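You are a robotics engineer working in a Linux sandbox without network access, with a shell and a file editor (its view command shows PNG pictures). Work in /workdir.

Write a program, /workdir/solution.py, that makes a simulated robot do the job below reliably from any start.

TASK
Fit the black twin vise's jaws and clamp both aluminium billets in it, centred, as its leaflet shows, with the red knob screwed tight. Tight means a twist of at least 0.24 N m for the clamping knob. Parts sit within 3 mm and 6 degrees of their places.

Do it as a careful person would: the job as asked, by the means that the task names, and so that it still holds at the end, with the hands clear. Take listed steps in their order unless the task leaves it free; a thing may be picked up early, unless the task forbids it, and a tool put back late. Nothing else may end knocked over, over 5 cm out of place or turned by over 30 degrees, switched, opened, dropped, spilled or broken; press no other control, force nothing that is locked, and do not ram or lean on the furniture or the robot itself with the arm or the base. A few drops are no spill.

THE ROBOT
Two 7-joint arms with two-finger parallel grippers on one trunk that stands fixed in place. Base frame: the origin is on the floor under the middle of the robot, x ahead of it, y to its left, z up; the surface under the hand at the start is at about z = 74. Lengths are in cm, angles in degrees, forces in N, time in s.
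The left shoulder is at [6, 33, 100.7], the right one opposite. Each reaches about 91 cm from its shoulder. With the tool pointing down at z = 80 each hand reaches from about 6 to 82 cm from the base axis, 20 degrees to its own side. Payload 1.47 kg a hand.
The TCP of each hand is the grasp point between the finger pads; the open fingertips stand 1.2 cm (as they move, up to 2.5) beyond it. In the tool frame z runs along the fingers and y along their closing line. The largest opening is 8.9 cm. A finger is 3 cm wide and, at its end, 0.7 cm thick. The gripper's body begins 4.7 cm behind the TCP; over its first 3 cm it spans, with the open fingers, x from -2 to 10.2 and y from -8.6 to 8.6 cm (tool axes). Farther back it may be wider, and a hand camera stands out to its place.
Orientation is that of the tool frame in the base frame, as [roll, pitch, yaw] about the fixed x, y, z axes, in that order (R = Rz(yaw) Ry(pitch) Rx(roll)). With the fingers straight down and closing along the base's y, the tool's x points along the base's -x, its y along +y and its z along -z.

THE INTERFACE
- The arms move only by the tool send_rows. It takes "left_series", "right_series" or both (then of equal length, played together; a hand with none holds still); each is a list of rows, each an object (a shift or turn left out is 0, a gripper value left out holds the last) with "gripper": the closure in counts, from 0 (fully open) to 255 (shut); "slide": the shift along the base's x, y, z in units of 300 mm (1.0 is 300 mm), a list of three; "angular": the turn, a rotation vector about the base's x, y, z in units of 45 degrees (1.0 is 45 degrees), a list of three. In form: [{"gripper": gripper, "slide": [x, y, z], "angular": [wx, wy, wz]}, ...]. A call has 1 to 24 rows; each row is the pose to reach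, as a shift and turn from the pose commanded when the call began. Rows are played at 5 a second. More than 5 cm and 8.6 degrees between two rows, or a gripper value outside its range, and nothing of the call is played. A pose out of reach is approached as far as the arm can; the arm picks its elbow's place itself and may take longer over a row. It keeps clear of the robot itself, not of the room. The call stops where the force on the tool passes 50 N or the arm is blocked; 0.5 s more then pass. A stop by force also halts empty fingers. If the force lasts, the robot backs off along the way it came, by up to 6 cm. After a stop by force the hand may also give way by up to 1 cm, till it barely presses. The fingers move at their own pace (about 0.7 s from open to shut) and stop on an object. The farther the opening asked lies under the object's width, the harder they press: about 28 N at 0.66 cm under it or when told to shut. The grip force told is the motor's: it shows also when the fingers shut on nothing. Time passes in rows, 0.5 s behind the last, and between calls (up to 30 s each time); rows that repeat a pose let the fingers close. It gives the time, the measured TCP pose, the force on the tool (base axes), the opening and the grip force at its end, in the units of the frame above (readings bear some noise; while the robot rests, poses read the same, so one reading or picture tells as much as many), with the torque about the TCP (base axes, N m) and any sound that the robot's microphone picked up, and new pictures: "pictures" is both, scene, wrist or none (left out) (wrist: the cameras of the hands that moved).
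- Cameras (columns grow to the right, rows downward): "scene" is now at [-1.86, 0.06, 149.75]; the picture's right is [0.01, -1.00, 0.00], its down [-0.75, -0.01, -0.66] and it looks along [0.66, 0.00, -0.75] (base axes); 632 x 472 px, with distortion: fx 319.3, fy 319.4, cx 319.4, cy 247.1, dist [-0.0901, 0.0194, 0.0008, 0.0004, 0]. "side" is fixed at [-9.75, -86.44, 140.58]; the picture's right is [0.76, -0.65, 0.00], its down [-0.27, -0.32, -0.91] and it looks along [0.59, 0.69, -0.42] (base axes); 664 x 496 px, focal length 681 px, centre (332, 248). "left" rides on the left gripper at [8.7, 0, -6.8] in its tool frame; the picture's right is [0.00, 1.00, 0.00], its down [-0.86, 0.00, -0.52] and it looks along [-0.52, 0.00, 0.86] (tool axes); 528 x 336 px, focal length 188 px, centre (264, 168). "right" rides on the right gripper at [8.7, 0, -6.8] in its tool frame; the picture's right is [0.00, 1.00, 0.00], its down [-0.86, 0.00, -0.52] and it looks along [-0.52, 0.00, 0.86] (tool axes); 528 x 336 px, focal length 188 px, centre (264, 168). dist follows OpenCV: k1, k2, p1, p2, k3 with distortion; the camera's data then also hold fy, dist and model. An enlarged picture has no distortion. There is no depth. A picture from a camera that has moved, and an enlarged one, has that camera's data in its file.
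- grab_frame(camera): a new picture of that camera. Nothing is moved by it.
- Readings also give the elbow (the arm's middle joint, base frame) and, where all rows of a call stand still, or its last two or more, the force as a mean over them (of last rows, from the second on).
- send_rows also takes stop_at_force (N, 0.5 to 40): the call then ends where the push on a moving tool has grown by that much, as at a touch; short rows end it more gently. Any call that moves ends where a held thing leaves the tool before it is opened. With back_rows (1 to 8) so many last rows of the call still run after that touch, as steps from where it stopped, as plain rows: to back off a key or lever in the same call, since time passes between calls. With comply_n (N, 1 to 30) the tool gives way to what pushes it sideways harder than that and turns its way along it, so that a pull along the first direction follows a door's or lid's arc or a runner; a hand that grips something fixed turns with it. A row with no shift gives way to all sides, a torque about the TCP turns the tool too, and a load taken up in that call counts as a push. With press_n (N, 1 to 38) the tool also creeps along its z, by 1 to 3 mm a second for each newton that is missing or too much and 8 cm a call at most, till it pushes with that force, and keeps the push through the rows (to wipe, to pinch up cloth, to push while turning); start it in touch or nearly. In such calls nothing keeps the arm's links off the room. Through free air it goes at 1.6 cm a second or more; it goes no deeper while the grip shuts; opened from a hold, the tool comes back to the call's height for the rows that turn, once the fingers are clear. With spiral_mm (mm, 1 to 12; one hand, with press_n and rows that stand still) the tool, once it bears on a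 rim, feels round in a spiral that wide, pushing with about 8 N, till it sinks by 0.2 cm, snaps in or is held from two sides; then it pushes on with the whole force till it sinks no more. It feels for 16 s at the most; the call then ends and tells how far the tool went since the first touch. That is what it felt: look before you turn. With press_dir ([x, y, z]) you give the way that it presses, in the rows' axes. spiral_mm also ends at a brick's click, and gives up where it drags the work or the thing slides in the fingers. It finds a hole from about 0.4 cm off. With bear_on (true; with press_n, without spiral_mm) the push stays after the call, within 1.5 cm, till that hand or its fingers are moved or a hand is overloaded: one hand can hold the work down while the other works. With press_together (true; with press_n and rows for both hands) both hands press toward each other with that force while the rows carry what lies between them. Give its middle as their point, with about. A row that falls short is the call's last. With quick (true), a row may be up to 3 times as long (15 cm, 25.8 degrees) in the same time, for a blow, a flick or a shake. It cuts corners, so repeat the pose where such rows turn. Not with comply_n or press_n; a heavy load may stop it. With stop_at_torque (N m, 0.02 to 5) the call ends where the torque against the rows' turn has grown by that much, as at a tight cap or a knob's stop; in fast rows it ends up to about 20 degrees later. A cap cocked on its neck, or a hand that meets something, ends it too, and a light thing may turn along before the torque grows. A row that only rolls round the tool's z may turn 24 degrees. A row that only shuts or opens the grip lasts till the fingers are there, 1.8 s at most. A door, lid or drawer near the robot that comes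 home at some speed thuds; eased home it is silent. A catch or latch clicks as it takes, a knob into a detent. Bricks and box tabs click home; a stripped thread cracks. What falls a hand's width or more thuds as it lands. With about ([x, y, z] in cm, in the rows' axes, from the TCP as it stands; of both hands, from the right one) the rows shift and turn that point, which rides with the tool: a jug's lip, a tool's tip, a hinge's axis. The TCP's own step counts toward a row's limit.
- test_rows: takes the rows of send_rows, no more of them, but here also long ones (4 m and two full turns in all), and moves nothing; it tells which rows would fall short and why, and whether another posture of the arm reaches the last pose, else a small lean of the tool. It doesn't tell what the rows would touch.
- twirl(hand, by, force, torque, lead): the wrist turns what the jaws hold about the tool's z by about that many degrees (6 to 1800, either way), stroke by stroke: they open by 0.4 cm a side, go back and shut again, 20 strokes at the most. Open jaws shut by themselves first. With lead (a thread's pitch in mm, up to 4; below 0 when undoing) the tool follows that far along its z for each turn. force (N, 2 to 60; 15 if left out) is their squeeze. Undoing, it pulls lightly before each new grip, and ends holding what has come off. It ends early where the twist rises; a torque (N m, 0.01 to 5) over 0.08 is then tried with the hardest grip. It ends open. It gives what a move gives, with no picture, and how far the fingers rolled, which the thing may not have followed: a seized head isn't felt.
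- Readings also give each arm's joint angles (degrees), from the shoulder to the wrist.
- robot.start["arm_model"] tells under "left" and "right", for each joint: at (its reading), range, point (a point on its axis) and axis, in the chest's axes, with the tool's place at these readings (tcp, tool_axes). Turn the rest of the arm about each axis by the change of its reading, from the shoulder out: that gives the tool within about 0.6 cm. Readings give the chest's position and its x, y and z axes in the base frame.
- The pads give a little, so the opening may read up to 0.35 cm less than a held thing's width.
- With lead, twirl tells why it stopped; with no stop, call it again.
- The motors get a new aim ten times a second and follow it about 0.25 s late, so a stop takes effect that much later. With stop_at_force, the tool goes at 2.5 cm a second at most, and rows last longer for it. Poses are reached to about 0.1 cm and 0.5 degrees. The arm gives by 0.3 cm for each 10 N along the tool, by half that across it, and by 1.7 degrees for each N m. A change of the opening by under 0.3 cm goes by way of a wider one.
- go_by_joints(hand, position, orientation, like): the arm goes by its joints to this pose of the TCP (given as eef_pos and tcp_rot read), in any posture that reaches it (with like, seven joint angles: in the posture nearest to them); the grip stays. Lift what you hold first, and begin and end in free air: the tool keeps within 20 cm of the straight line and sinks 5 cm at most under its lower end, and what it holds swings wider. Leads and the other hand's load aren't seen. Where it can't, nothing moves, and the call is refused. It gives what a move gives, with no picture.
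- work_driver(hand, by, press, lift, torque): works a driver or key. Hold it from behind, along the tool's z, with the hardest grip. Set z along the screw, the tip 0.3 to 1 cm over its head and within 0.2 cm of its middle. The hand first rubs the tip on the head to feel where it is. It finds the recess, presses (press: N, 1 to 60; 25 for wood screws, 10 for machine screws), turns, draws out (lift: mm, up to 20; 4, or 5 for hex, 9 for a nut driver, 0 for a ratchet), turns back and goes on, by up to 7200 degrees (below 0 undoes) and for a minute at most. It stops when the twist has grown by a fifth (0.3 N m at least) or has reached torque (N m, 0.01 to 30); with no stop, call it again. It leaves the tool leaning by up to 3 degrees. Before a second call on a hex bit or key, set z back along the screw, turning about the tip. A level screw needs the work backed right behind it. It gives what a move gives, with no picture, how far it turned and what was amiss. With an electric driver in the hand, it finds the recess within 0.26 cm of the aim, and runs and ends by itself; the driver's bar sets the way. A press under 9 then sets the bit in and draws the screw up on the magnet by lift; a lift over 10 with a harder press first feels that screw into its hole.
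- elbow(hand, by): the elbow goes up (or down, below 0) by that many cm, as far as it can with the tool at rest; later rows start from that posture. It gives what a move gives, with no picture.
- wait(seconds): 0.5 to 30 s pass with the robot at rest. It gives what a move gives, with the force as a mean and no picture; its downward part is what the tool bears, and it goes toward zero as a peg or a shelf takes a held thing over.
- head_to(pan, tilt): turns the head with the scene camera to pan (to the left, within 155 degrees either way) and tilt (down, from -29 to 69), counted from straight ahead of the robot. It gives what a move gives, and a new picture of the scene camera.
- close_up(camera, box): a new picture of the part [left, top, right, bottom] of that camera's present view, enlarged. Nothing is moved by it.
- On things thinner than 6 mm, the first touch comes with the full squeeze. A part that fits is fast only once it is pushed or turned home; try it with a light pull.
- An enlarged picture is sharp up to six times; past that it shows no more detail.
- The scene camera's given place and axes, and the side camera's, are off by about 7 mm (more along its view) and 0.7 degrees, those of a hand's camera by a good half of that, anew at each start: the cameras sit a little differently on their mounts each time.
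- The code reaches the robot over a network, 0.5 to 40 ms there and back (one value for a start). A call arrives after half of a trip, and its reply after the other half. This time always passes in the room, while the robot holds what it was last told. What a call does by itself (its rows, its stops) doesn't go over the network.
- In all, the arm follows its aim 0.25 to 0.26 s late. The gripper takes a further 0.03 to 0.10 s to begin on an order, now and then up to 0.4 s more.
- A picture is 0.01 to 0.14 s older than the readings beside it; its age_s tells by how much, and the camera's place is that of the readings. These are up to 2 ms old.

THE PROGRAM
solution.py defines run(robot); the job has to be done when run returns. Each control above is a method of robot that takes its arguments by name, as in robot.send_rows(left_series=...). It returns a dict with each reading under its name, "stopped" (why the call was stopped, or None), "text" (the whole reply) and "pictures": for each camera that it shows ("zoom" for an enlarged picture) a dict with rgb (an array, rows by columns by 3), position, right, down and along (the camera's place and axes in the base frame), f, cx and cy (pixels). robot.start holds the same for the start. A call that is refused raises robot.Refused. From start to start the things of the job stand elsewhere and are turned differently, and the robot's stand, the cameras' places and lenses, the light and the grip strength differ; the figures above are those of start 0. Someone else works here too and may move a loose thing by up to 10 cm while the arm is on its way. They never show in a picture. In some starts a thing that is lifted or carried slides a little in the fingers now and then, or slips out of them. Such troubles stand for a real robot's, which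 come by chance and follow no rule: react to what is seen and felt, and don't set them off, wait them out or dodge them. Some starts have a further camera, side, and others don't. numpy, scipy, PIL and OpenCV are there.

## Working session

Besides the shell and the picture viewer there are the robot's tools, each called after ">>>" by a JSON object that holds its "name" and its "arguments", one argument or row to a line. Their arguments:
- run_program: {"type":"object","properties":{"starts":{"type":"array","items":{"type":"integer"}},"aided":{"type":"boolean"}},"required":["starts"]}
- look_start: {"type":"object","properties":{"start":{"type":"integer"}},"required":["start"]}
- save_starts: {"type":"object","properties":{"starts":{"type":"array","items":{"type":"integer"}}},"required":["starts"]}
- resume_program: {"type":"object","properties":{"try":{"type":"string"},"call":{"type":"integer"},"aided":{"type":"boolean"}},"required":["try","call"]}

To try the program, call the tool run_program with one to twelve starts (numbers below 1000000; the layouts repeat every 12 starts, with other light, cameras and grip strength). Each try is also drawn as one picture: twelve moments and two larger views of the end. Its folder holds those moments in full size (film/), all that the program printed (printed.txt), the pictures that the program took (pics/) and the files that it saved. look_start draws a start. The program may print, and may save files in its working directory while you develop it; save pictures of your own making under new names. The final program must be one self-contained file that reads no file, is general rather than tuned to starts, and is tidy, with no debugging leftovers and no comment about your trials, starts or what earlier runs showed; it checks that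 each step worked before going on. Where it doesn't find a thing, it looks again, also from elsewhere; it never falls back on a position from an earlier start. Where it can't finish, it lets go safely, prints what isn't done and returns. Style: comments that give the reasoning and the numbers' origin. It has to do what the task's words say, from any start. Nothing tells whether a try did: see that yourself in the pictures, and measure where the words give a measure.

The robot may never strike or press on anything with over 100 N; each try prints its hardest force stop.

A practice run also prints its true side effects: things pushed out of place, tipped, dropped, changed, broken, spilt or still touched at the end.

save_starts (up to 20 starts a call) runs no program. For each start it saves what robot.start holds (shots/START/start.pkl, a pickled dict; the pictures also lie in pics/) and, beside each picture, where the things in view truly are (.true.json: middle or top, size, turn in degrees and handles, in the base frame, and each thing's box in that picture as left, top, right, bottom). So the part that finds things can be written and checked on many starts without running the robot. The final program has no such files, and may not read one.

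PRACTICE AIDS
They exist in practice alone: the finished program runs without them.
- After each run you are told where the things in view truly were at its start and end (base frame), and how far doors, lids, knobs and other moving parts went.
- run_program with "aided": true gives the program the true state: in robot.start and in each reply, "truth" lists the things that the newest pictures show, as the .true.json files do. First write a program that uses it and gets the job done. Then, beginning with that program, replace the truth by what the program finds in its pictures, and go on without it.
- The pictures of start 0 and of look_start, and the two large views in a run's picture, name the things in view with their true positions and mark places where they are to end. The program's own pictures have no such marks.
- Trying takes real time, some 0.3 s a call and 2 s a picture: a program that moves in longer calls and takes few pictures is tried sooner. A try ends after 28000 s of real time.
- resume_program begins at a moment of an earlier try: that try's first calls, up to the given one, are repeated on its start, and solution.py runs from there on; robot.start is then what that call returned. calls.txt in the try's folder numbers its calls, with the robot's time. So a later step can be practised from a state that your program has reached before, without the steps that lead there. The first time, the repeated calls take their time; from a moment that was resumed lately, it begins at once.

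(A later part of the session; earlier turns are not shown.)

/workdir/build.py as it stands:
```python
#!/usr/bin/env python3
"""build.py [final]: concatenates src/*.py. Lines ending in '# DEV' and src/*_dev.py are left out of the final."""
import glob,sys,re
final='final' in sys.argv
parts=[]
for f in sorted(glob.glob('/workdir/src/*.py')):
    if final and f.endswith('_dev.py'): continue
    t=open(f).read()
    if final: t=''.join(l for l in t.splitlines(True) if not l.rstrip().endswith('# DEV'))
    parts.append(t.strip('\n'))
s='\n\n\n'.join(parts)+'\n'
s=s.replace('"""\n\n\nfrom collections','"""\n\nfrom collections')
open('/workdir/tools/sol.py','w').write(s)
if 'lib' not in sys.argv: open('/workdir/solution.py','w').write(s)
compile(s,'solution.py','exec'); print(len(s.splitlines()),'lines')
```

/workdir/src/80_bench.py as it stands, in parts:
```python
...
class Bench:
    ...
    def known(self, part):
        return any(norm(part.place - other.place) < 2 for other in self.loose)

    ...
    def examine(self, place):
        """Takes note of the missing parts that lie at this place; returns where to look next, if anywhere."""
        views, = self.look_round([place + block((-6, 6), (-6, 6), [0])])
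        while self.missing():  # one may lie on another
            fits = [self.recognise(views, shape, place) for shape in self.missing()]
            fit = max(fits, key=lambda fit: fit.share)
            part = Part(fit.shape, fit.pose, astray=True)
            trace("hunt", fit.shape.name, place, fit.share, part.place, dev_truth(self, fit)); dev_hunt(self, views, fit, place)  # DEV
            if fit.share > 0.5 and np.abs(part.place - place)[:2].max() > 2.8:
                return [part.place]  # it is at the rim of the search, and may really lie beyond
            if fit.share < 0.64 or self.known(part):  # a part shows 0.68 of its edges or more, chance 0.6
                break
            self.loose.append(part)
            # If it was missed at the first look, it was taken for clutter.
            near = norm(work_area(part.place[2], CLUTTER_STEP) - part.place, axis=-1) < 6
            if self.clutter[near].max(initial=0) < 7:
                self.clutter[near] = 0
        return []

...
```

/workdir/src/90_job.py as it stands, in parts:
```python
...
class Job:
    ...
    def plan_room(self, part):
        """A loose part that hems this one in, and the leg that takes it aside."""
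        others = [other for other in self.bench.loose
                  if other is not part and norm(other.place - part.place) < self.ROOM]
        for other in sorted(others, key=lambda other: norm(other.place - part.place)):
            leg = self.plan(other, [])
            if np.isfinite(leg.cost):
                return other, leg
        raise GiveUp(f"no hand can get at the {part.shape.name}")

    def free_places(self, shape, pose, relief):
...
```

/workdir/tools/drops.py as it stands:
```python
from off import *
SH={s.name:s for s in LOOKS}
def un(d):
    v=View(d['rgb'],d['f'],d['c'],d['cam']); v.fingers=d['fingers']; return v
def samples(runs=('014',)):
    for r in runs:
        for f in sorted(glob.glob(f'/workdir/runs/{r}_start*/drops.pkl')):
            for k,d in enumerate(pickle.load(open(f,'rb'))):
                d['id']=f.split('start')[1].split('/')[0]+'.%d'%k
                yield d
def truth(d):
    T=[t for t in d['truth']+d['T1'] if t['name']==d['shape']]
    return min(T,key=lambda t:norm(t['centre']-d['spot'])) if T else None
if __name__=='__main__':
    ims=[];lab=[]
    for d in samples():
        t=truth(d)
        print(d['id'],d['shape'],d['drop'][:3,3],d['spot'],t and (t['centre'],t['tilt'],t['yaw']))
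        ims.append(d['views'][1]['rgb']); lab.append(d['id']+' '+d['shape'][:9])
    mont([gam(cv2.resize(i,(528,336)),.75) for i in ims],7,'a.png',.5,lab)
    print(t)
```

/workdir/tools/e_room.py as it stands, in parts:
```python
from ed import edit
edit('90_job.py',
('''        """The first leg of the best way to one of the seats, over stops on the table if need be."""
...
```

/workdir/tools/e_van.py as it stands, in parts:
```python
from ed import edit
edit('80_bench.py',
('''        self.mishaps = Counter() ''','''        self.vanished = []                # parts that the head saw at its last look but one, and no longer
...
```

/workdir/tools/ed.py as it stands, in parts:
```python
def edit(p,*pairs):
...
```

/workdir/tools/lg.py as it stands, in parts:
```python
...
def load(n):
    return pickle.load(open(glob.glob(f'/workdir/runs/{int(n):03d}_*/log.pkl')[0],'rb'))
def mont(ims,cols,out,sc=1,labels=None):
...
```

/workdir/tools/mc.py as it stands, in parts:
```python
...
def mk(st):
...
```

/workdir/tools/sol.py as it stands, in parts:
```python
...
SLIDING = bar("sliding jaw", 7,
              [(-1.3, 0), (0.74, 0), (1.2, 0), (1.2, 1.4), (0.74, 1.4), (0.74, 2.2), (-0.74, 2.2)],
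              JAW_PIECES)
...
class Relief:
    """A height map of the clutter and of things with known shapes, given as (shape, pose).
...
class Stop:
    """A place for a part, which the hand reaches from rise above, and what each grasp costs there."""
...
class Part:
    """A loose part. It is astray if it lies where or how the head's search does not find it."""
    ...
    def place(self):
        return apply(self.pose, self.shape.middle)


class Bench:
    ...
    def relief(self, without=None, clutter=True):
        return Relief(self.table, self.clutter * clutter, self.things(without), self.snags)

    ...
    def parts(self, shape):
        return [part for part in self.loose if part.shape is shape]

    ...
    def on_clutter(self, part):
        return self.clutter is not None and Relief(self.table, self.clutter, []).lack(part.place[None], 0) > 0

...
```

>>> {"name": "run_program", "arguments": {
  "starts": [540,547,548,549,550,551,553,555],
  "aided": true
}}

```text
start 540: the program ran to its end; ended at 1124 s after 709 calls; force stops 0; side effects: none; picture: runs/027_start540/film.png
truly, at the start (base frame, cm): fixed jaw middle [57.7, 11.4, 75.1], turned -85.0 degrees; sliding jaw middle [67.8, 24.0, 75.1], turned -93.0 degrees; aluminium billet middle [75.0, 15.9, 75.7], turned 1.0 degrees; fixed jaw middle [56.5, -9.0, 75.1], turned 105.0 degrees; sliding jaw middle [56.0, -19.3, 75.1], turned 125.0 degrees; aluminium billet middle [67.0, -20.0, 75.7], turned -29.0 degrees; brass wedge middle [66.6, 15.8, 75.6], turned -74.0 degrees; clamping knob middle [62.7, -30.6, 75.8], turned -90.0 degrees; twist drill middle [64.9, 31.0, 79.2], turned -90.0 degrees; gold collet middle [64.9, 37.0, 76.0], turned -90.0 degrees; ruby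 stylus middle [71.1, 31.0, 78.6], turned -90.0 degrees; collet nut middle [71.1, 36.8, 77.1], turned -90.0 degrees
truly, at the end (base frame, cm): fixed jaw middle [68.0, 5.7, 81.1], turned 90.0 degrees; sliding jaw middle [68.0, -0.8, 81.1], turned 90.0 degrees; aluminium billet middle [68.1, 2.2, 83.1], turned -90.0 degrees; fixed jaw middle [68.0, -11.7, 81.1], turned -90.0 degrees; sliding jaw middle [68.0, -5.1, 81.1], turned -90.0 degrees; aluminium billet middle [68.2, -8.1, 83.1], turned 90.0 degrees; brass wedge middle [68.0, -3.0, 81.8], turned 90.0 degrees; clamping knob middle [68.0, -3.0, 85.2], turned -118.0 degrees; collet chuck middle [67.5, 69.5, 80.9], turned -50.0 degrees; gold collet middle [64.9, 37.0, 76.0], turned -90.0 degrees
Setback: injected sliding jaw
Setback: injected sliding jaw
Setback: injected brass wedge
Setback: the fingers did not close on the clamping knob as they should
Done: both billets are clamped and the knob is tight.
tilts [0, 0, 0, 0, 0, 0, 0, 0]

start 547: the program ran to its end; ended at 969 s after 551 calls; force stops 0; side effects: none; picture: runs/027_start547/film.png
truly, at the start (base frame, cm): fixed jaw middle [59.5, 12.1, 75.1], turned -76.0 degrees; sliding jaw middle [64.7, 20.8, 75.1], turned -73.0 degrees; aluminium billet middle [74.1, 13.2, 75.7], turned -7.0 degrees; fixed jaw middle [52.2, -16.2, 75.1], turned 76.0 degrees; sliding jaw middle [77.3, -20.4, 75.1], turned 108.0 degrees; aluminium billet middle [79.6, -10.7, 75.7], turned 29.0 degrees; brass wedge middle [75.8, 23.1, 75.6], turned -92.0 degrees; clamping knob middle [67.1, -23.5, 75.8], turned -81.0 degrees; twist drill middle [64.9, 31.0, 79.2], turned -90.0 degrees; gold collet middle [64.9, 37.0, 76.0], turned -90.0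 degrees; ruby stylus middle [71.1, 31.0, 78.6], turned -90.0 degrees; collet nut middle [71.1, 36.8, 77.1], turned -90.0 degrees
truly, at the end (base frame, cm): fixed jaw middle [68.0, 5.7, 81.1], turned 90.0 degrees; sliding jaw middle [68.0, -1.0, 81.1], turned 90.0 degrees; aluminium billet middle [74.1, 13.2, 75.7], turned -7.0 degrees; fixed jaw middle [68.0, -11.7, 81.1], turned -91.0 degrees; sliding jaw middle [76.0, -14.9, 75.1], turned -19.0 degrees; aluminium billet middle [53.1, -6.1, 75.7], turned 0.0 degrees; brass wedge middle [75.8, 23.1, 75.6], turned -92.0 degrees; clamping knob middle [67.1, -23.5, 75.8], turned -81.0 degrees; collet chuck middle [67.5, 69.5, 80.9], turned -50.0 degrees; gold collet middle [64.9, 37.0, 76.0], turned -90.0 degrees
Setback: injected fixed jaw
Setback: injected sliding jaw
Setback: injected sliding jaw
Not done: no hand can get at the sliding jaw. Still to fit: sliding jaw, aluminium billet, brass wedge, clamping knob
tilts [0, 0, 0, 0, 0, 0, 0, 0]

start 548: the program ran to its end; ended at 1581 s after 932 calls; force stops 0; side effects: none; picture: runs/027_start548/film.png
truly, at the start (base frame, cm): fixed jaw middle [61.8, 12.8, 75.1], turned -67.0 degrees; sliding jaw middle [67.5, 24.3, 75.1], turned -130.0 degrees; aluminium billet middle [75.3, 14.2, 75.7], turned -28.0 degrees; fixed jaw middle [67.4, -21.5, 75.1], turned 97.0 degrees; sliding jaw middle [58.3, -15.1, 75.1], turned 87.0 degrees; aluminium billet middle [77.6, -21.6, 75.7], turned 23.0 degrees; brass wedge middle [76.8, 21.8, 75.6], turned -86.0 degrees; clamping knob middle [86.6, -24.6, 75.8], turned -98.0 degrees
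truly, at the end (base frame, cm): fixed jaw middle [68.0, 5.7, 81.1], turned 90.0 degrees; sliding jaw middle [68.0, -0.9, 81.1], turned 90.0 degrees; aluminium billet middle [68.1, 2.2, 83.1], turned -90.0 degrees; fixed jaw middle [68.0, -11.7, 81.1], turned -90.0 degrees; sliding jaw middle [68.0, -5.2, 81.1], turned -90.0 degrees; aluminium billet middle [68.1, -8.2, 83.1], turned -90.0 degrees; brass wedge middle [68.0, -3.0, 81.8], turned 90.0 degrees; clamping knob middle [68.0, -3.0, 85.2], turned 124.0 degrees; collet chuck middle [67.5, 69.5, 80.9], turned -50.0 degrees; gold collet middle [64.9, 37.0, 76.0], turned -90.0 degrees
Setback: injected sliding jaw
Setback: injected sliding jaw
Setback: injected aluminium billet
Setback: injected brass wedge
Done: both billets are clamped and the knob is tight.
tilts [0, 0, 0, 0, 0, 0, 0, 0]

start 549: the program ran to its end; ended at 1214 s after 750 calls; force stops 0; side effects: none; picture: runs/027_start549/film.png
truly, at the start (base frame, cm): fixed jaw middle [57.9, 5.1, 75.1], turned -112.0 degrees; sliding jaw middle [60.3, 19.0, 75.1], turned -94.0 degrees; aluminium billet middle [77.5, 15.0, 75.7], turned 21.0 degrees; fixed jaw middle [58.1, -14.7, 75.1], turned 121.0 degrees; sliding jaw middle [64.7, -26.6, 75.1], turned 111.0 degrees; aluminium billet middle [77.8, -22.1, 75.7], turned -1.0 degrees; brass wedge middle [64.4, 12.2, 75.6], turned -106.0 degrees; clamping knob middle [76.3, -30.6, 75.8], turned -126.0 degrees; twist drill middle [64.9, 31.0, 79.2], turned -90.0 degrees; gold collet middle [64.9, 37.0, 76.0], turned -90.0 degrees; ruby stylus middle [71.1, 31.0, 78.6], turned -90.0 degrees; collet nut middle [71.1, 36.8, 77.1], turned -90.0 degrees
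truly, at the end (base frame, cm): fixed jaw middle [68.0, -11.7, 81.1], turned -90.0 degrees; sliding jaw middle [68.0, -0.8, 81.1], turned 90.0 degrees; aluminium billet middle [68.0, 2.2, 83.1], turned -90.0 degrees; fixed jaw middle [68.0, 5.7, 81.1], turned 90.0 degrees; sliding jaw middle [68.0, -5.1, 81.1], turned -90.0 degrees; aluminium billet middle [68.2, -8.1, 83.1], turned 90.0 degrees; brass wedge middle [68.1, -3.0, 81.8], turned -90.0 degrees; clamping knob middle [68.0, -3.0, 85.2], turned 141.0 degrees; collet chuck middle [67.5, 69.5, 80.9], turned -50.0 degrees; gold collet middle [64.9, 37.0, 76.0], turned -90.0 degrees
Setback: the sliding jaw is not where it was seen
Setback: injected sliding jaw
Setback: injected sliding jaw
Setback: injected aluminium billet
Setback: injected clamping knob
Done: both billets are clamped and the knob is tight.
tilts [0, 0, 0, 0, 0, 0, 0, 0]

start 550: the program ran to its end; ended at 2585 s after 1039 calls; force stops 0; side effects: none; picture: runs/027_start550/film.png
truly, at the start (base frame, cm): fixed jaw middle [59.9, 12.5, 75.1], turned -77.0 degrees; sliding jaw middle [60.5, 22.2, 75.1], turned -63.0 degrees; aluminium billet middle [79.0, 15.7, 75.7], turned -5.0 degrees; fixed jaw middle [55.7, -14.4, 75.1], turned 111.0 degrees; sliding jaw middle [62.9, -29.0, 75.1], turned 124.0 degrees; aluminium billet middle [72.5, -19.4, 75.7], turned -33.0 degrees; brass wedge middle [74.0, 24.9, 75.6], turned -108.0 degrees; clamping knob middle [74.6, -29.9, 75.8], turned -80.0 degrees; twist drill middle [64.9, 31.0, 79.2], turned -90.0 degrees; gold collet middle [64.9, 37.0, 76.0], turned -90.0 degrees; ruby stylus middle [71.1, 31.0, 78.6], turned -90.0 degrees; collet nut middle [71.1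, 36.8, 77.1], turned -90.0 degrees
truly, at the end (base frame, cm): fixed jaw middle [68.0, 5.7, 81.1], turned 90.0 degrees; sliding jaw middle [68.0, -1.0, 81.1], turned 90.0 degrees; aluminium billet middle [79.0, 15.7, 75.7], turned -5.0 degrees; fixed jaw middle [68.0, -11.7, 81.1], turned -90.0 degrees; sliding jaw middle [55.5, -20.5, 75.0], turned -2.0 degrees; aluminium billet middle [77.9, -22.4, 75.7], turned -31.0 degrees; brass wedge middle [74.0, 24.9, 75.6], turned -108.0 degrees; clamping knob middle [74.6, -29.9, 75.8], turned -80.0 degrees; collet chuck middle [67.5, 69.5, 80.9], turned -50.0 degrees; gold collet middle [64.9, 37.0, 76.0], turned -90.0 degrees
Setback: injected fixed jaw
Setback: injected sliding jaw
Setback: the right arm stopped: stopped in row 18 (right hand): the held thing left the tool; the commanded pose is now the measured one
Not done: no sliding jaw is to be found. Still to fit: sliding jaw, aluminium billet, brass wedge, clamping knob
tilts [0, 0, 0, 0, 104, 0, 0, 0]

start 551: the program ran to its end; ended at 1313 s after 843 calls; force stops 0; side effects: none; picture: runs/027_start551/film.png
truly, at the start (base frame, cm): fixed jaw middle [54.4, 8.8, 75.1], turned -59.0 degrees; sliding jaw middle [71.5, 24.6, 75.1], turned -81.0 degrees; aluminium billet middle [74.7, 11.3, 75.7], turned 26.0 degrees; fixed jaw middle [58.2, -19.4, 75.1], turned 81.0 degrees; sliding jaw middle [60.9, -27.8, 75.1], turned 80.0 degrees; aluminium billet middle [75.7, -18.3, 75.7], turned -31.0 degrees; brass wedge middle [63.5, 11.9, 75.6], turned -78.0 degrees; clamping knob middle [86.9, -28.6, 75.8], turned -128.0 degrees; twist drill middle [64.9, 31.0, 79.2], turned -90.0 degrees; gold collet middle [64.9, 37.0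, 76.0], turned -90.0 degrees; ruby stylus middle [71.1, 31.0, 78.6], turned -90.0 degrees; collet nut middle [71.1, 36.8, 77.1], turned -90.0 degrees
truly, at the end (base frame, cm): fixed jaw middle [68.0, 5.7, 81.1], turned 90.0 degrees; sliding jaw middle [68.0, -0.9, 81.1], turned 90.0 degrees; aluminium billet middle [68.0, 2.1, 83.1], turned -90.0 degrees; fixed jaw middle [68.0, -11.7, 81.1], turned -90.0 degrees; sliding jaw middle [68.0, -5.2, 81.1], turned -90.0 degrees; aluminium billet middle [68.0, -8.2, 83.1], turned -90.0 degrees; brass wedge middle [68.1, -3.0, 81.8], turned -90.0 degrees; clamping knob middle [68.0, -3.0, 85.2], turned 124.0 degrees; collet chuck middle [67.5, 69.5, 80.9], turned -50.0 degrees; gold collet middle [64.9, 37.0, 76.0], turned -90.0 degrees
Setback: injected sliding jaw
Setback: the sliding jaw did not come along
Setback: the left arm stopped: stopped in row 11 (left hand): the held thing left the tool; the commanded pose is now the measured one
Setback: injected brass wedge
Setback: the clamping knob did not come along
Setback: injected clamping knob
Done: both billets are clamped and the knob is tight.
tilts [0, 0, 0, 0, 0, 0, 0, 0]

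start 553: the program ran to its end; ended at 1045 s after 753 calls; force stops 0; side effects: none; picture: runs/027_start553/film.png
truly, at the start (base frame, cm): fixed jaw middle [55.8, 5.5, 75.1], turned -106.0 degrees; sliding jaw middle [55.8, 15.3, 75.1], turned -102.0 degrees; aluminium billet middle [75.3, 16.5, 75.7], turned 30.0 degrees; fixed jaw middle [62.5, -20.5, 75.1], turned 89.0 degrees; sliding jaw middle [74.4, -23.3, 75.1], turned 88.0 degrees; aluminium billet middle [80.0, -11.2, 75.7], turned 5.0 degrees; brass wedge middle [66.4, 14.2, 75.6], turned -112.0 degrees; clamping knob middle [81.2, -29.6, 75.8], turned -76.0 degrees; twist drill middle [64.9, 31.0, 79.2], turned -90.0 degrees
truly, at the end (base frame, cm): fixed jaw middle [68.0, 5.7, 81.1], turned 90.0 degrees; sliding jaw middle [68.0, -0.9, 81.1], turned 90.0 degrees; aluminium billet middle [68.1, 2.2, 83.1], turned 90.0 degrees; fixed jaw middle [68.0, -11.7, 81.1], turned -90.0 degrees; sliding jaw middle [68.0, -5.1, 81.1], turned -90.0 degrees; aluminium billet middle [68.1, -8.2, 83.1], turned -90.0 degrees; brass wedge middle [68.1, -3.0, 81.8], turned -90.0 degrees; clamping knob middle [68.0, -3.0, 85.2], turned -171.0 degrees; collet chuck middle [67.5, 69.5, 80.9], turned -50.0 degrees; gold collet middle [64.9, 37.0, 76.0], turned -90.0 degrees
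Setback: injected sliding jaw
Setback: injected sliding jaw
Setback: injected aluminium billet
Setback: the left arm stopped: stopped in row 7 (left hand): the held thing left the tool; the commanded pose is now the measured one
Done: both billets are clamped and the knob is tight.
tilts [0, 0, 0, 0, 0, 180, 0, 0]

start 555: the program ran to its end; ended at 1210 s after 748 calls; force stops 0; side effects: none; picture: runs/027_start555/film.png
truly, at the start (base frame, cm): fixed jaw middle [57.7, 2.7, 75.1], turned -116.0 degrees; sliding jaw middle [53.1, 15.4, 75.1], turned -72.0 degrees; aluminium billet middle [78.7, 13.8, 75.7], turned -27.0 degrees; fixed jaw middle [61.9, -21.9, 75.1], turned 97.0 degrees; sliding jaw middle [57.3, -30.2, 75.1], turned 99.0 degrees; aluminium billet middle [75.5, -21.1, 75.7], turned -22.0 degrees; brass wedge middle [68.4, 12.2, 75.6], turned -99.0 degrees; clamping knob middle [76.8, -30.4, 75.8], turned -109.0 degrees; twist drill middle [64.9, 31.0, 79.2], turned -90.0 degrees; gold collet middle [64.9, 37.0, 76.0], turned -90.0 degrees; ruby stylus middle [71.1, 31.0, 78.6], turned -90.0 degrees; collet nut middle [71.1, 36.8, 77.1], turned -90.0 degrees
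truly, at the end (base frame, cm): fixed jaw middle [68.0, 5.7, 81.1], turned 90.0 degrees; sliding jaw middle [68.0, -5.1, 81.1], turned -90.0 degrees; aluminium billet middle [68.0, 2.2, 83.1], turned -90.0 degrees; fixed jaw middle [68.0, -11.7, 81.1], turned -90.0 degrees; sliding jaw middle [68.0, -0.9, 81.1], turned 90.0 degrees; aluminium billet middle [68.0, -8.2, 83.1], turned 90.0 degrees; brass wedge middle [67.9, -3.0, 81.8], turned -90.0 degrees; clamping knob middle [68.0, -3.0, 85.2], turned -160.0 degrees; collet chuck middle [67.5, 69.5, 80.9], turned -50.0 degrees; gold collet middle [64.9, 37.0, 76.0], turned -90.0 degrees
Setback: the fixed jaw is not where it was seen
Setback: injected fixed jaw
Setback: injected sliding jaw
Setback: injected sliding jaw
Setback: injected brass wedge
Done: both billets are clamped and the knob is tight.
tilts [0, 0, 0, 0, 0, 0, 0, 0]
```

```bash
cd /workdir && sed -i 's/^DROPS = .*/DROPS = 0/' src/75_dev.py && python3 build.py final && grep -v " found \(alu\|brass\|clamp\)\| found sliding jaw 0.[23]" runs/027_start550/trace.txt | grep -n "INJECT sliding" -A60 | cut -c1-200 | tail -70
```

```text
1722 lines
63:197 239s INJECT sliding jaw [ 66.45 -12.22  83.33]
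64-198 240s SETBACK injected sliding jaw [('sliding jaw', [61.0, -21.2, 75.2], 128)]
65-210 246s found sliding jaw 0.79 [43, 62] [ 60.42  22.1  -63.28]
66-210 246s found sliding jaw 0.41 [25, 37] [ 65.37  29.13 -90.26]
67-224 265s hunt sliding jaw [ 61.   -21.5   75.97] 0.79 [ 61.   -21.24  75.17] err [-0.   -0.04 -0.03] tilt 128/126
68-242 314s placed 4 fixed jaw 0.65 [ 0.03  0.   -0.03 -0.12 -0.46  0.2 ] err [ 0.02  0.01 -0.06] tilt 0/0
69-242 314s placed 4 fixed jaw 0.64 [-0.   -0.02 -0.01 -0.29  0.01 -0.07] err [-0.01  0.04 -0.04] tilt 0/0
70-242 314s plan sliding jaw 21.76 1 7.00 55.90 [ 61.56 -20.51  75.78] [ 58.39 -22.39  74.62] 33.00
71-247 352s close 0.86 [51] [-0.05 -0.02 -0.01  0.08 -0.06 -0.04]
72-249 356s gripped 6.98 [-1.6  0.6  0.2] [-0.   -0.01 -0.01  0.26 -0.15 -0.13]
73-251 356s grasp 0.81 [0. 0. 0.] err [-0.04 -0.06 -0.04] tilt 128/126
74-253 362s STOP send_rows stopped in row 18 (right hand): the held thing left the tool; the commanded pose is now the measured one
75-253 362s TEXT stopped in row 18 (right hand): the held thing left the tool; the commanded pose is now the measured one
76-253 362s SETBACK the right arm stopped: stopped in row 18 (right hand): the held thing left the tool; the commanded pose is now the measured one [('sliding jaw', [55.5, -20.5, 75.0], 104)]
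77-265 368s found sliding jaw 0.79 [43, 62] [ 60.42  22.1  -63.27]
78-265 368s found sliding jaw 0.51 [35, 43] [ 55.38 -20.51 177.97]
79-279 388s hunt sliding jaw [ 55.43 -20.51  75.07] 0.62 [ 55.51 -20.47  74.94] err [ 0.01  0.03 -0.06] tilt 104/102
80-298 441s hunt sliding jaw [65.37 29.19 75.07] 0.49 [63.16 32.06 74.93] err [ 2.66  9.86 -0.17] tilt 0/10
81-317 493s hunt sliding jaw [63.33 32.02 75.07] 0.51 [63.25 34.54 75.08] err [ 2.75 12.34 -0.02] tilt 0/15
82-338 551s hunt sliding jaw [76.52 -5.98 75.97] 0.38 [73.21 -3.79 76.4 ] err [17.71 16.71  1.4 ] tilt 104/71
83-359 608s hunt sliding jaw [76.51  0.02 75.97] 0.37 [73.37 -3.49 77.02] err [17.87 17.01  2.02] tilt 104/32
84-378 665s hunt sliding jaw [ 76.52 -11.98  75.97] 0.36 [73.32 -8.25 75.74] err [17.82 12.25  0.74] tilt 104/73
85-397 719s hunt sliding jaw [76.51  6.02 75.97] 0.37 [73.29  2.41 76.84] err [ 12.79 -19.79   1.74] tilt 0/13
86-414 773s hunt sliding jaw [68.02 -5.99 81.97] 0.47 [67.12 -8.87 81.64] err [11.62 11.63  6.64] tilt 104/138
87-430 826s hunt sliding jaw [68.01  0.01 81.97] 0.51 [67.4   2.74 81.78] err [  6.9  -19.46   6.68] tilt 0/29
88-447 881s hunt sliding jaw [ 68.02 -11.99  81.97] 0.33 [69.09 -8.6  81.86] err [13.59 11.9   6.86] tilt 104/42
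89-462 933s hunt sliding jaw [68.01  6.01 81.97] 0.43 [69.18  3.21 81.67] err [  8.68 -18.99   6.57] tilt 0/40
90-479 988s hunt sliding jaw [ 72.28 -16.98  75.97] 0.28 [ 69.15 -15.38  76.62] err [13.65  5.12  1.62] tilt 104/2
91-496 1039s hunt sliding jaw [72.25 11.02 75.97] 0.32 [69.33  9.4  76.63] err [  8.83 -12.8    1.53] tilt 0/91
92-517 1094s placed 4 fixed jaw 0.63 [-0.04 -0.01 -0.02 -0.19  0.21  0.2 ] err [ 0.03 -0.05 -0.06] tilt 0/0
93-517 1094s placed 4 fixed jaw 0.64 [ 0.    0.01 -0.02 -0.16 -0.4  -0.09] err [ 0.02  0.04 -0.06] tilt 0/0
94-517 1094s plan sliding jaw 4.77 0 7.00 0.02 [60.4  22.1  73.97] [68.01 -0.99 79.97] 0.00
95-524 1107s close 0.67 [50, 24] [ 0.11  0.02 -0.    0.09  0.04  0.19]
96-526 1112s gripped 6.98 [ 1.3 -0.7  0.3] [ 0.01  0.07 -0.02 -0.11 -0.18 -0.17]
97-528 1112s grasp 0.64 [-0.06  0.    0.  ] err [-0.    0.04 -0.04] tilt 0/0
98-534 1120s held 0.73 [-0.   -0.01 -1.  ] 6.98 err [ 0.05 -0.05  0.03] tilt 0/1
99-536 1123s down 0 True [-0.03  0.05  0.01 -0.1   0.08  0.02] [-0.1 -0.9 -1.3]
100-537 1124s slid [-0.07 -0.03  0.02 -0.11 -0.02  0.12] [-1.7  2.2 -0.5]
101-541 1127s placed 1 sliding jaw 0.91 [-0.09 -0.03 -0.04  0.16  2.6   0.04] err [ 0.05 -0.07 -0.07] tilt 0/3
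102-553 1134s found sliding jaw 0.50 [34, 43] [ 55.38 -20.53 177.95]
103-567 1152s hunt sliding jaw [ 55.43 -20.53  75.07] 0.61 [ 55.51 -20.47  74.92] err [ 0.01  0.03 -0.08] tilt 104/102
104-584 1202s hunt sliding jaw [65.36 29.18 75.07] 0.46 [63.17 32.03 74.91] err [-4.83 33.03 -6.19] tilt 0/10
105-602 1254s hunt sliding jaw [62.51 35.8  75.07] 0.55 [65.79 38.46 75.05] err [-2.21 39.46 -6.05] tilt 0/14
106-619 1305s hunt sliding jaw [65.79 38.46 75.05] 0.56 [65.7  38.41 75.07] err [-2.3  39.41 -6.03] tilt 0/16
107-640 1364s hunt sliding jaw [76.52 -5.98 75.97] 0.38 [73.21 -4.83 76.4 ] err [ 5.21 -3.83 -4.7 ] tilt 0/70
108-661 1420s hunt sliding jaw [76.51  0.02 75.97] 0.40 [74.8  -2.9  75.59] err [ 6.8  -1.9  -5.51] tilt 0/162
109-680 1473s hunt sliding jaw [ 76.52 -11.98  75.97] 0.25 [ 73.22 -12.71  76.57] err [  5.22 -11.71  -4.53] tilt 0/77
110-699 1526s hunt sliding jaw [76.51  6.02 75.97] 0.35 [73.29  2.79 76.92] err [ 5.29  3.79 -4.18] tilt 0/13
111-716 1581s hunt sliding jaw [68.02 -5.99 81.97] 0.38 [67.4  -9.13 82.16] err [-0.6  -8.13  1.06] tilt 0/70
112-732 1633s hunt sliding jaw [68.01  0.01 81.97] 0.43 [67.92  0.67 81.52] err [-0.08  1.67  0.42] tilt 0/67
113-749 1689s hunt sliding jaw [ 68.02 -11.99  81.97] 0.32 [69.34 -9.   81.68] err [ 1.34 -8.    0.58] tilt 0/48
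114-764 1741s hunt sliding jaw [68.01  6.01 81.97] 0.41 [67.02  2.76 82.2 ] err [-0.98  3.76  1.1 ] tilt 0/22
115-781 1795s hunt sliding jaw [ 72.28 -16.98  75.97] 0.29 [ 69.09 -15.38  76.67] err [13.59  5.12  1.67] tilt 104/1
116-796 1847s hunt sliding jaw [72.25 11.02 75.97] 0.32 [69.22  9.34 76.63] err [ 1.22 10.34 -4.47] tilt 0/83
117-808 1884s found sliding jaw 0.50 [35, 43] [ 55.37 -20.52 177.93]
118-808 1884s found sliding jaw 0.40 [26, 36] [ 65.36  29.14 -90.25]
119-822 1902s hunt sliding jaw [ 55.42 -20.52  75.07] 0.60 [ 55.51 -20.49  74.91] err [ 0.01  0.01 -0.09] tilt 104/102
120-839 1952s hunt sliding jaw [65.36 29.19 75.07] 0.47 [63.17 32.03 74.96] err [-4.83 33.03 -6.14] tilt 0/10
121-856 2004s hunt sliding jaw [63.31 32.01 75.07] 0.51 [63.25 34.5  75.  ] err [-4.75 35.5  -6.1 ] tilt 0/14
122-877 2063s hunt sliding jaw [76.52 -5.98 75.97] 0.37 [73.24 -5.12 76.44] err [ 5.24 -4.12 -4.66] tilt 0/71
123-898 2115s hunt sliding jaw [76.51  0.02 75.97] 0.40 [74.79 -3.03 75.58] err [ 6.79 -2.03 -5.52] tilt 0/161
```

```bash
cd /workdir && grep -v " found " runs/027_start547/trace.txt | tail -18 | cut -c1-200
```

```text
405 634s close 0.71 [36, 27] [ 0.1   0.13 -0.01  0.08  0.02  0.18]
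407 640s gripped 7.05 [0.1 1.  0.4] [0. 0. 0. 0. 0. 0.]
409 640s grasp 0.63 [-0.02 -0.09  0.  ] err [-0.06  0.07 -0.08] tilt 0/0
412 646s INJECT sliding jaw [70.11 -8.66 84.11]
413 647s SETBACK injected sliding jaw [('sliding jaw', [73.5, -8.1, 79.9], 105)]
444 676s hunt sliding jaw [65.52 29.16 75.04] 0.49 [63.18 32.79 74.97] err [-4.82 33.79 -6.13] tilt 0/9
463 728s hunt sliding jaw [65.53 38.44 75.04] 0.58 [65.74 38.44 75.04] err [-2.26 39.44 -6.06] tilt 0/14
484 785s hunt sliding jaw [76.5  -6.04 75.94] 0.81 [73.45 -8.14 79.94] err [-0.05 -0.04  0.04] tilt 105/105
500 835s hunt sliding jaw [73.45 -8.14 79.94] 0.78 [73.48 -8.12 79.94] err [-0.02 -0.02  0.04] tilt 105/104
522 884s placed 4 fixed jaw 0.68 [-0.    0.01  0.05 -0.11 -0.54 -0.18] err [ 0.04  0.02 -0.  ] tilt 0/1
522 884s placed 4 fixed jaw 0.63 [-0.    0.04  0.09  0.02  0.35 -0.65] err [-0.04 -0.04  0.03] tilt 0/0
522 884s placed 4 sliding jaw 0.71 [ 0.02  0.05  0.1  -0.08  0.3  -0.01] err [-0.04 -0.04  0.04] tilt 0/0
522 884s plan sliding jaw inf 0 2.50 104.40 [73.63 -9.17 80.24] [68.   -5.02 79.94] 0.00
526 920s close 0.79 [50] [ 0.07  0.05 -0.01  0.04 -0.11 -0.49]
528 925s gripped 7.01 [0.9 1.1 1.1] [0. 0. 0. 0. 0. 0.]
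530 925s grasp 0.66 [ 0.01 -0.    0.  ] err [-0.02 -0.07 -0.02] tilt 0/0
535 932s held 0.93 [ 0.02  0.   -0.09] 7.01 err [-0.09 -0.06 -0.03] tilt 0/0
550 944s plan sliding jaw inf 0 2.50 104.40 [73.63 -9.17 80.24] [68.   -5.02 79.94] 0.00
```

```bash
cd /workdir/tools && cat > t_h.py <<'EOF'
from mc import *
R=[]
for f in sorted(glob.glob('/workdir/runs/02[1467]_start*/dev.pkl')):
    for h in pickle.load(open(f,'rb'))['hunts']:
        sh=SH[h['shape']]; part=Part(sh,h['pose']); 
        T=[t for t in h['truth'] or [] if t['name']==sh.name]
        e=min([norm(t['centre']-part.place) for t in T],default=99)
        if h['share']<.45: 
            if e<.3: print('low true',f[14:26],sh.name,h['share'])
            continue
        b=mk(h['state']).bench
        room=Relief(b.table,b.clutter,[]).room(part.place[None],b.table)[0]
        room2=b.relief(clutter=False).room(part.place[None],b.table)[0]
        R.append((round(h['share'],2),f[14:26],sh.name,round(e,2),round(float(room),1),round(float(room2),1),bool(b.on_clutter(part)),part.place))
R.sort(key=lambda r:r[0])
print('true',[r[0] for r in R if r[3]<.3])
for r in R:
    if (r[3]>=.3 and r[0]>=.48) or (r[3]<.3 and r[0]<.68): print(*r)
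EOF
python3 t_h.py | sed 's/np.float64(\([0-9.]*\))/\1/g'; cat > t_547.py <<'EOF'
from mc import *
D=pickle.load(open('/workdir/runs/027_start547/dev.pkl','rb'))
st=[s for s in D['state'] if s['call']==522][-1]
job=mk(st); b=job.bench; part=b.parts(SLIDING)[0]; print(part.pose)
g=job.grasps[SLIDING]; s=Stop(g,part.pose,6,b.relief(part),SHO); c=s.costs+g.costs
for w in set(g.widths): print(w,c[:,g.widths==w].min(1),np.isfinite(c[:,g.widths==w]).sum(1))
h=[h for h in D['hunts'] if h['state']['call']==500][0]
D2=pickle.load(open('/workdir/runs/027_start550/dev.pkl','rb'))
h2=[h for h in D2['hunts'] if h['state']['call']==279][0]
mont([gam(cv2.resize(v['rgb'],(528,336)),.75) for v in h['views']+h2['views']],4,'a.png',.7)
EOF
python3 t_547.py
```

```text
true [0.5, 0.51, 0.6, 0.61, 0.62, 0.62, 0.63, 0.65, 0.65, 0.66, 0.66, 0.67, 0.67, 0.68, 0.68, 0.69, 0.69, 0.7, 0.7, 0.7, 0.71, 0.71, 0.72, 0.72, 0.72, 0.72, 0.72, 0.72, 0.72, 0.73, 0.73, 0.74, 0.74, 0.74, 0.74, 0.74, 0.74, 0.74, 0.74, 0.74, 0.75, 0.75, 0.75, 0.75, 0.75, 0.75, 0.76, 0.76, 0.76, 0.76, 0.76, 0.76, 0.76, 0.76, 0.76, 0.76, 0.76, 0.76, 0.76, 0.76, 0.76, 0.77, 0.77, 0.77, 0.77, 0.77, 0.78, 0.78, 0.78, 0.78, 0.78, 0.78, 0.78, 0.78, 0.78, 0.78, 0.78, 0.79, 0.79, 0.79, 0.79, 0.79, 0.79, 0.79, 0.79, 0.79, 0.79, 0.79, 0.79, 0.79, 0.79, 0.79, 0.79, 0.79, 0.79, 0.79, 0.79, 0.79, 0.8, 0.8, 0.8, 0.8, 0.8, 0.8, 0.8, 0.8, 0.8, 0.8, 0.8, 0.8, 0.8, 0.81, 0.81, 0.81, 0.81, 0.81, 0.81, 0.81, 0.81, 0.81, 0.81, 0.81, 0.81, 0.81, 0.81, 0.81, 0.81, 0.81, 0.81, 0.81, 0.81, 0.81, 0.82, 0.82, 0.82, 0.82, 0.82, 0.82, 0.82, 0.82, 0.82, 0.82, 0.82, 0.82, 0.82, 0.82, 0.82, 0.82, 0.82, 0.82, 0.83, 0.83, 0.83, 0.83, 0.83, 0.83, 0.83, 0.83, 0.83, 0.83, 0.84, 0.84, 0.84, 0.84, 0.84, 0.84, 0.84, 0.84, 0.84, 0.84, 0.84, 0.84, 0.85, 0.85, 0.85, 0.85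, 0.85, 0.85, 0.85, 0.85, 0.85, 0.85, 0.86, 0.86, 0.86, 0.86, 0.86, 0.86, 0.88, 0.9, 0.92, 0.93]
0.48 024_start530 aluminium billet 15.93 0.0 11.1 True [88.58 -5.16 76.61]
0.48 024_start538 sliding jaw 10.18 0.0 7.2 True [63.19 32.02 74.9 ]
0.48 026_start540 sliding jaw 16.51 0.0 16.1 True [63.25 32.33 75.  ]
0.48 026_start540 sliding jaw 16.53 0.0 16.0 True [63.25 32.34 74.95]
0.49 027_start547 sliding jaw 34.68 0.0 13.1 True [63.18 32.79 74.97]
0.49 027_start550 sliding jaw 10.22 0.0 7.4 True [63.16 32.06 74.93]
0.5 024_start530 sliding jaw 20.72 0.0 11.3 True [87.7  -5.06 75.31]
0.5 026_start540 brass wedge 0.06 12.5 6.2 False [66.55 15.78 75.58]
0.51 026_start540 brass wedge 0.08 12.5 6.2 False [66.57 15.77 75.59]
0.51 027_start550 sliding jaw 12.64 0.0 9.8 True [63.25 34.54 75.08]
0.51 027_start550 sliding jaw 21.7 18.9 0.0 False [67.4   2.74 81.78]
0.51 027_start550 sliding jaw 36.34 0.0 11.6 True [63.25 34.5  75.  ]
0.52 024_start538 sliding jaw 10.22 0.0 7.3 True [63.17 32.06 74.97]
0.52 026_start535 sliding jaw 36.34 0.0 14.0 True [63.27 34.5  74.98]
0.53 024_start530 sliding jaw 21.01 0.0 11.9 True [87.79 -4.31 75.32]
0.55 027_start550 sliding jaw 39.98 0.0 13.0 True [65.79 38.46 75.05]
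0.56 027_start550 sliding jaw 39.93 0.0 13.0 True [65.7  38.41 75.07]
0.58 027_start547 sliding jaw 39.97 0.0 13.3 True [65.74 38.44 75.04]
0.6 027_start550 sliding jaw 0.09 15.7 9.9 False [ 55.51 -20.49  74.91]
0.61 027_start550 sliding jaw 0.08 15.7 9.9 False [ 55.51 -20.47  74.92]
0.62 026_start544 sliding jaw 0.08 13.1 9.6 False [52.87 -4.94 74.97]
0.62 027_start550 sliding jaw 0.07 15.7 9.9 False [ 55.51 -20.47  74.94]
0.63 026_start544 sliding jaw 0.04 13.2 9.5 False [53.03  2.79 74.99]
0.65 026_start544 sliding jaw 0.05 13.2 9.5 False [53.04  2.77 74.97]
0.65 026_start544 sliding jaw 0.05 13.0 9.7 False [52.84 -4.92 75.01]
0.66 021_start517 aluminium billet 0.07 11.1 4.2 False [ 77.66 -10.41  75.75]
0.66 024_start530 aluminium billet 0.1 14.8 3.8 False [70.44 13.46 75.61]
0.67 021_start514 brass wedge 0.07 9.3 9.3 False [49.08 -6.92 75.23]
0.67 026_start544 sliding jaw 0.14 18.7 0.0 False [68.   -8.07 81.23]
0.78 026_start546 clamping knob 99 13.3 9.4 False [ 53.11 -10.04  75.76]
0.79 027_start548 brass wedge 99 13.2 9.5 False [53.    0.04 75.59]
0.8 026_start546 clamping knob 99 13.3 9.4 False [53.14 -5.02 75.77]
0.82 026_start546 clamping knob 99 13.3 9.4 False [53.11 -7.13 75.78]
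[[ 0.79  0.61 -0.1  73.63]
 [ 0.23 -0.14  0.96 -9.17]
 [ 0.57 -0.78 -0.25 80.24]
 [ 0.    0.    0.    1.  ]]
2.5 [inf inf] [0 0]
2.2 [12.17 10.1 ] [301 177]
7.0 [inf inf] [0 0]
```

View /workdir/v/a.png

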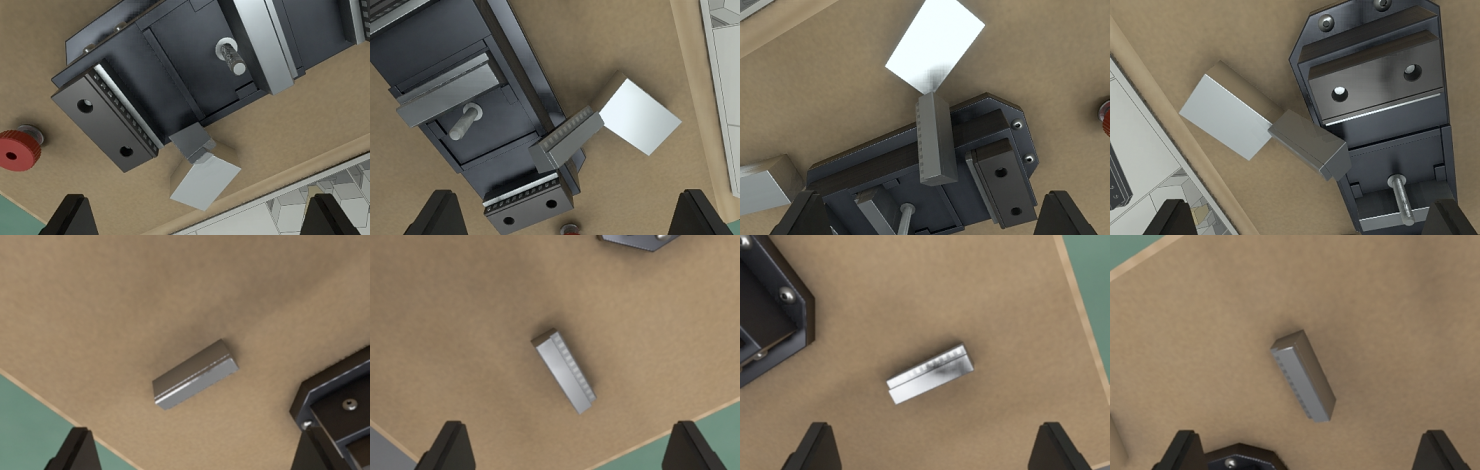

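```bash
cd /workdir/tools && cat > e_th.py <<'EOF'
from ed import edit
edit('80_bench.py',
('''            if fit.share < 0.64 or self.known(part):  # a part shows 0.68 of its edges or more, chance 0.6
''','''            # A part shows 0.6 to 0.9 of its edges. Chance gives up to 0.5, and among clutter up to 0.6.
            if fit.share < (0.64 if self.on_clutter(part) else 0.56) or self.known(part):
'''))
edit('90_job.py',
('''            if np.isfinite(leg.cost):
                return other, leg
''','''            if np.isfinite(leg.cost):
                part.astray = False  # so it is sought afresh: it may be leaning on the other
                return other, leg
'''))
EOF
python3 e_th.py && cd .. && sed -i 's/^DROPS = .*/DROPS = 2/' src/75_dev.py && python3 build.py
```

```text
1818 lines
```

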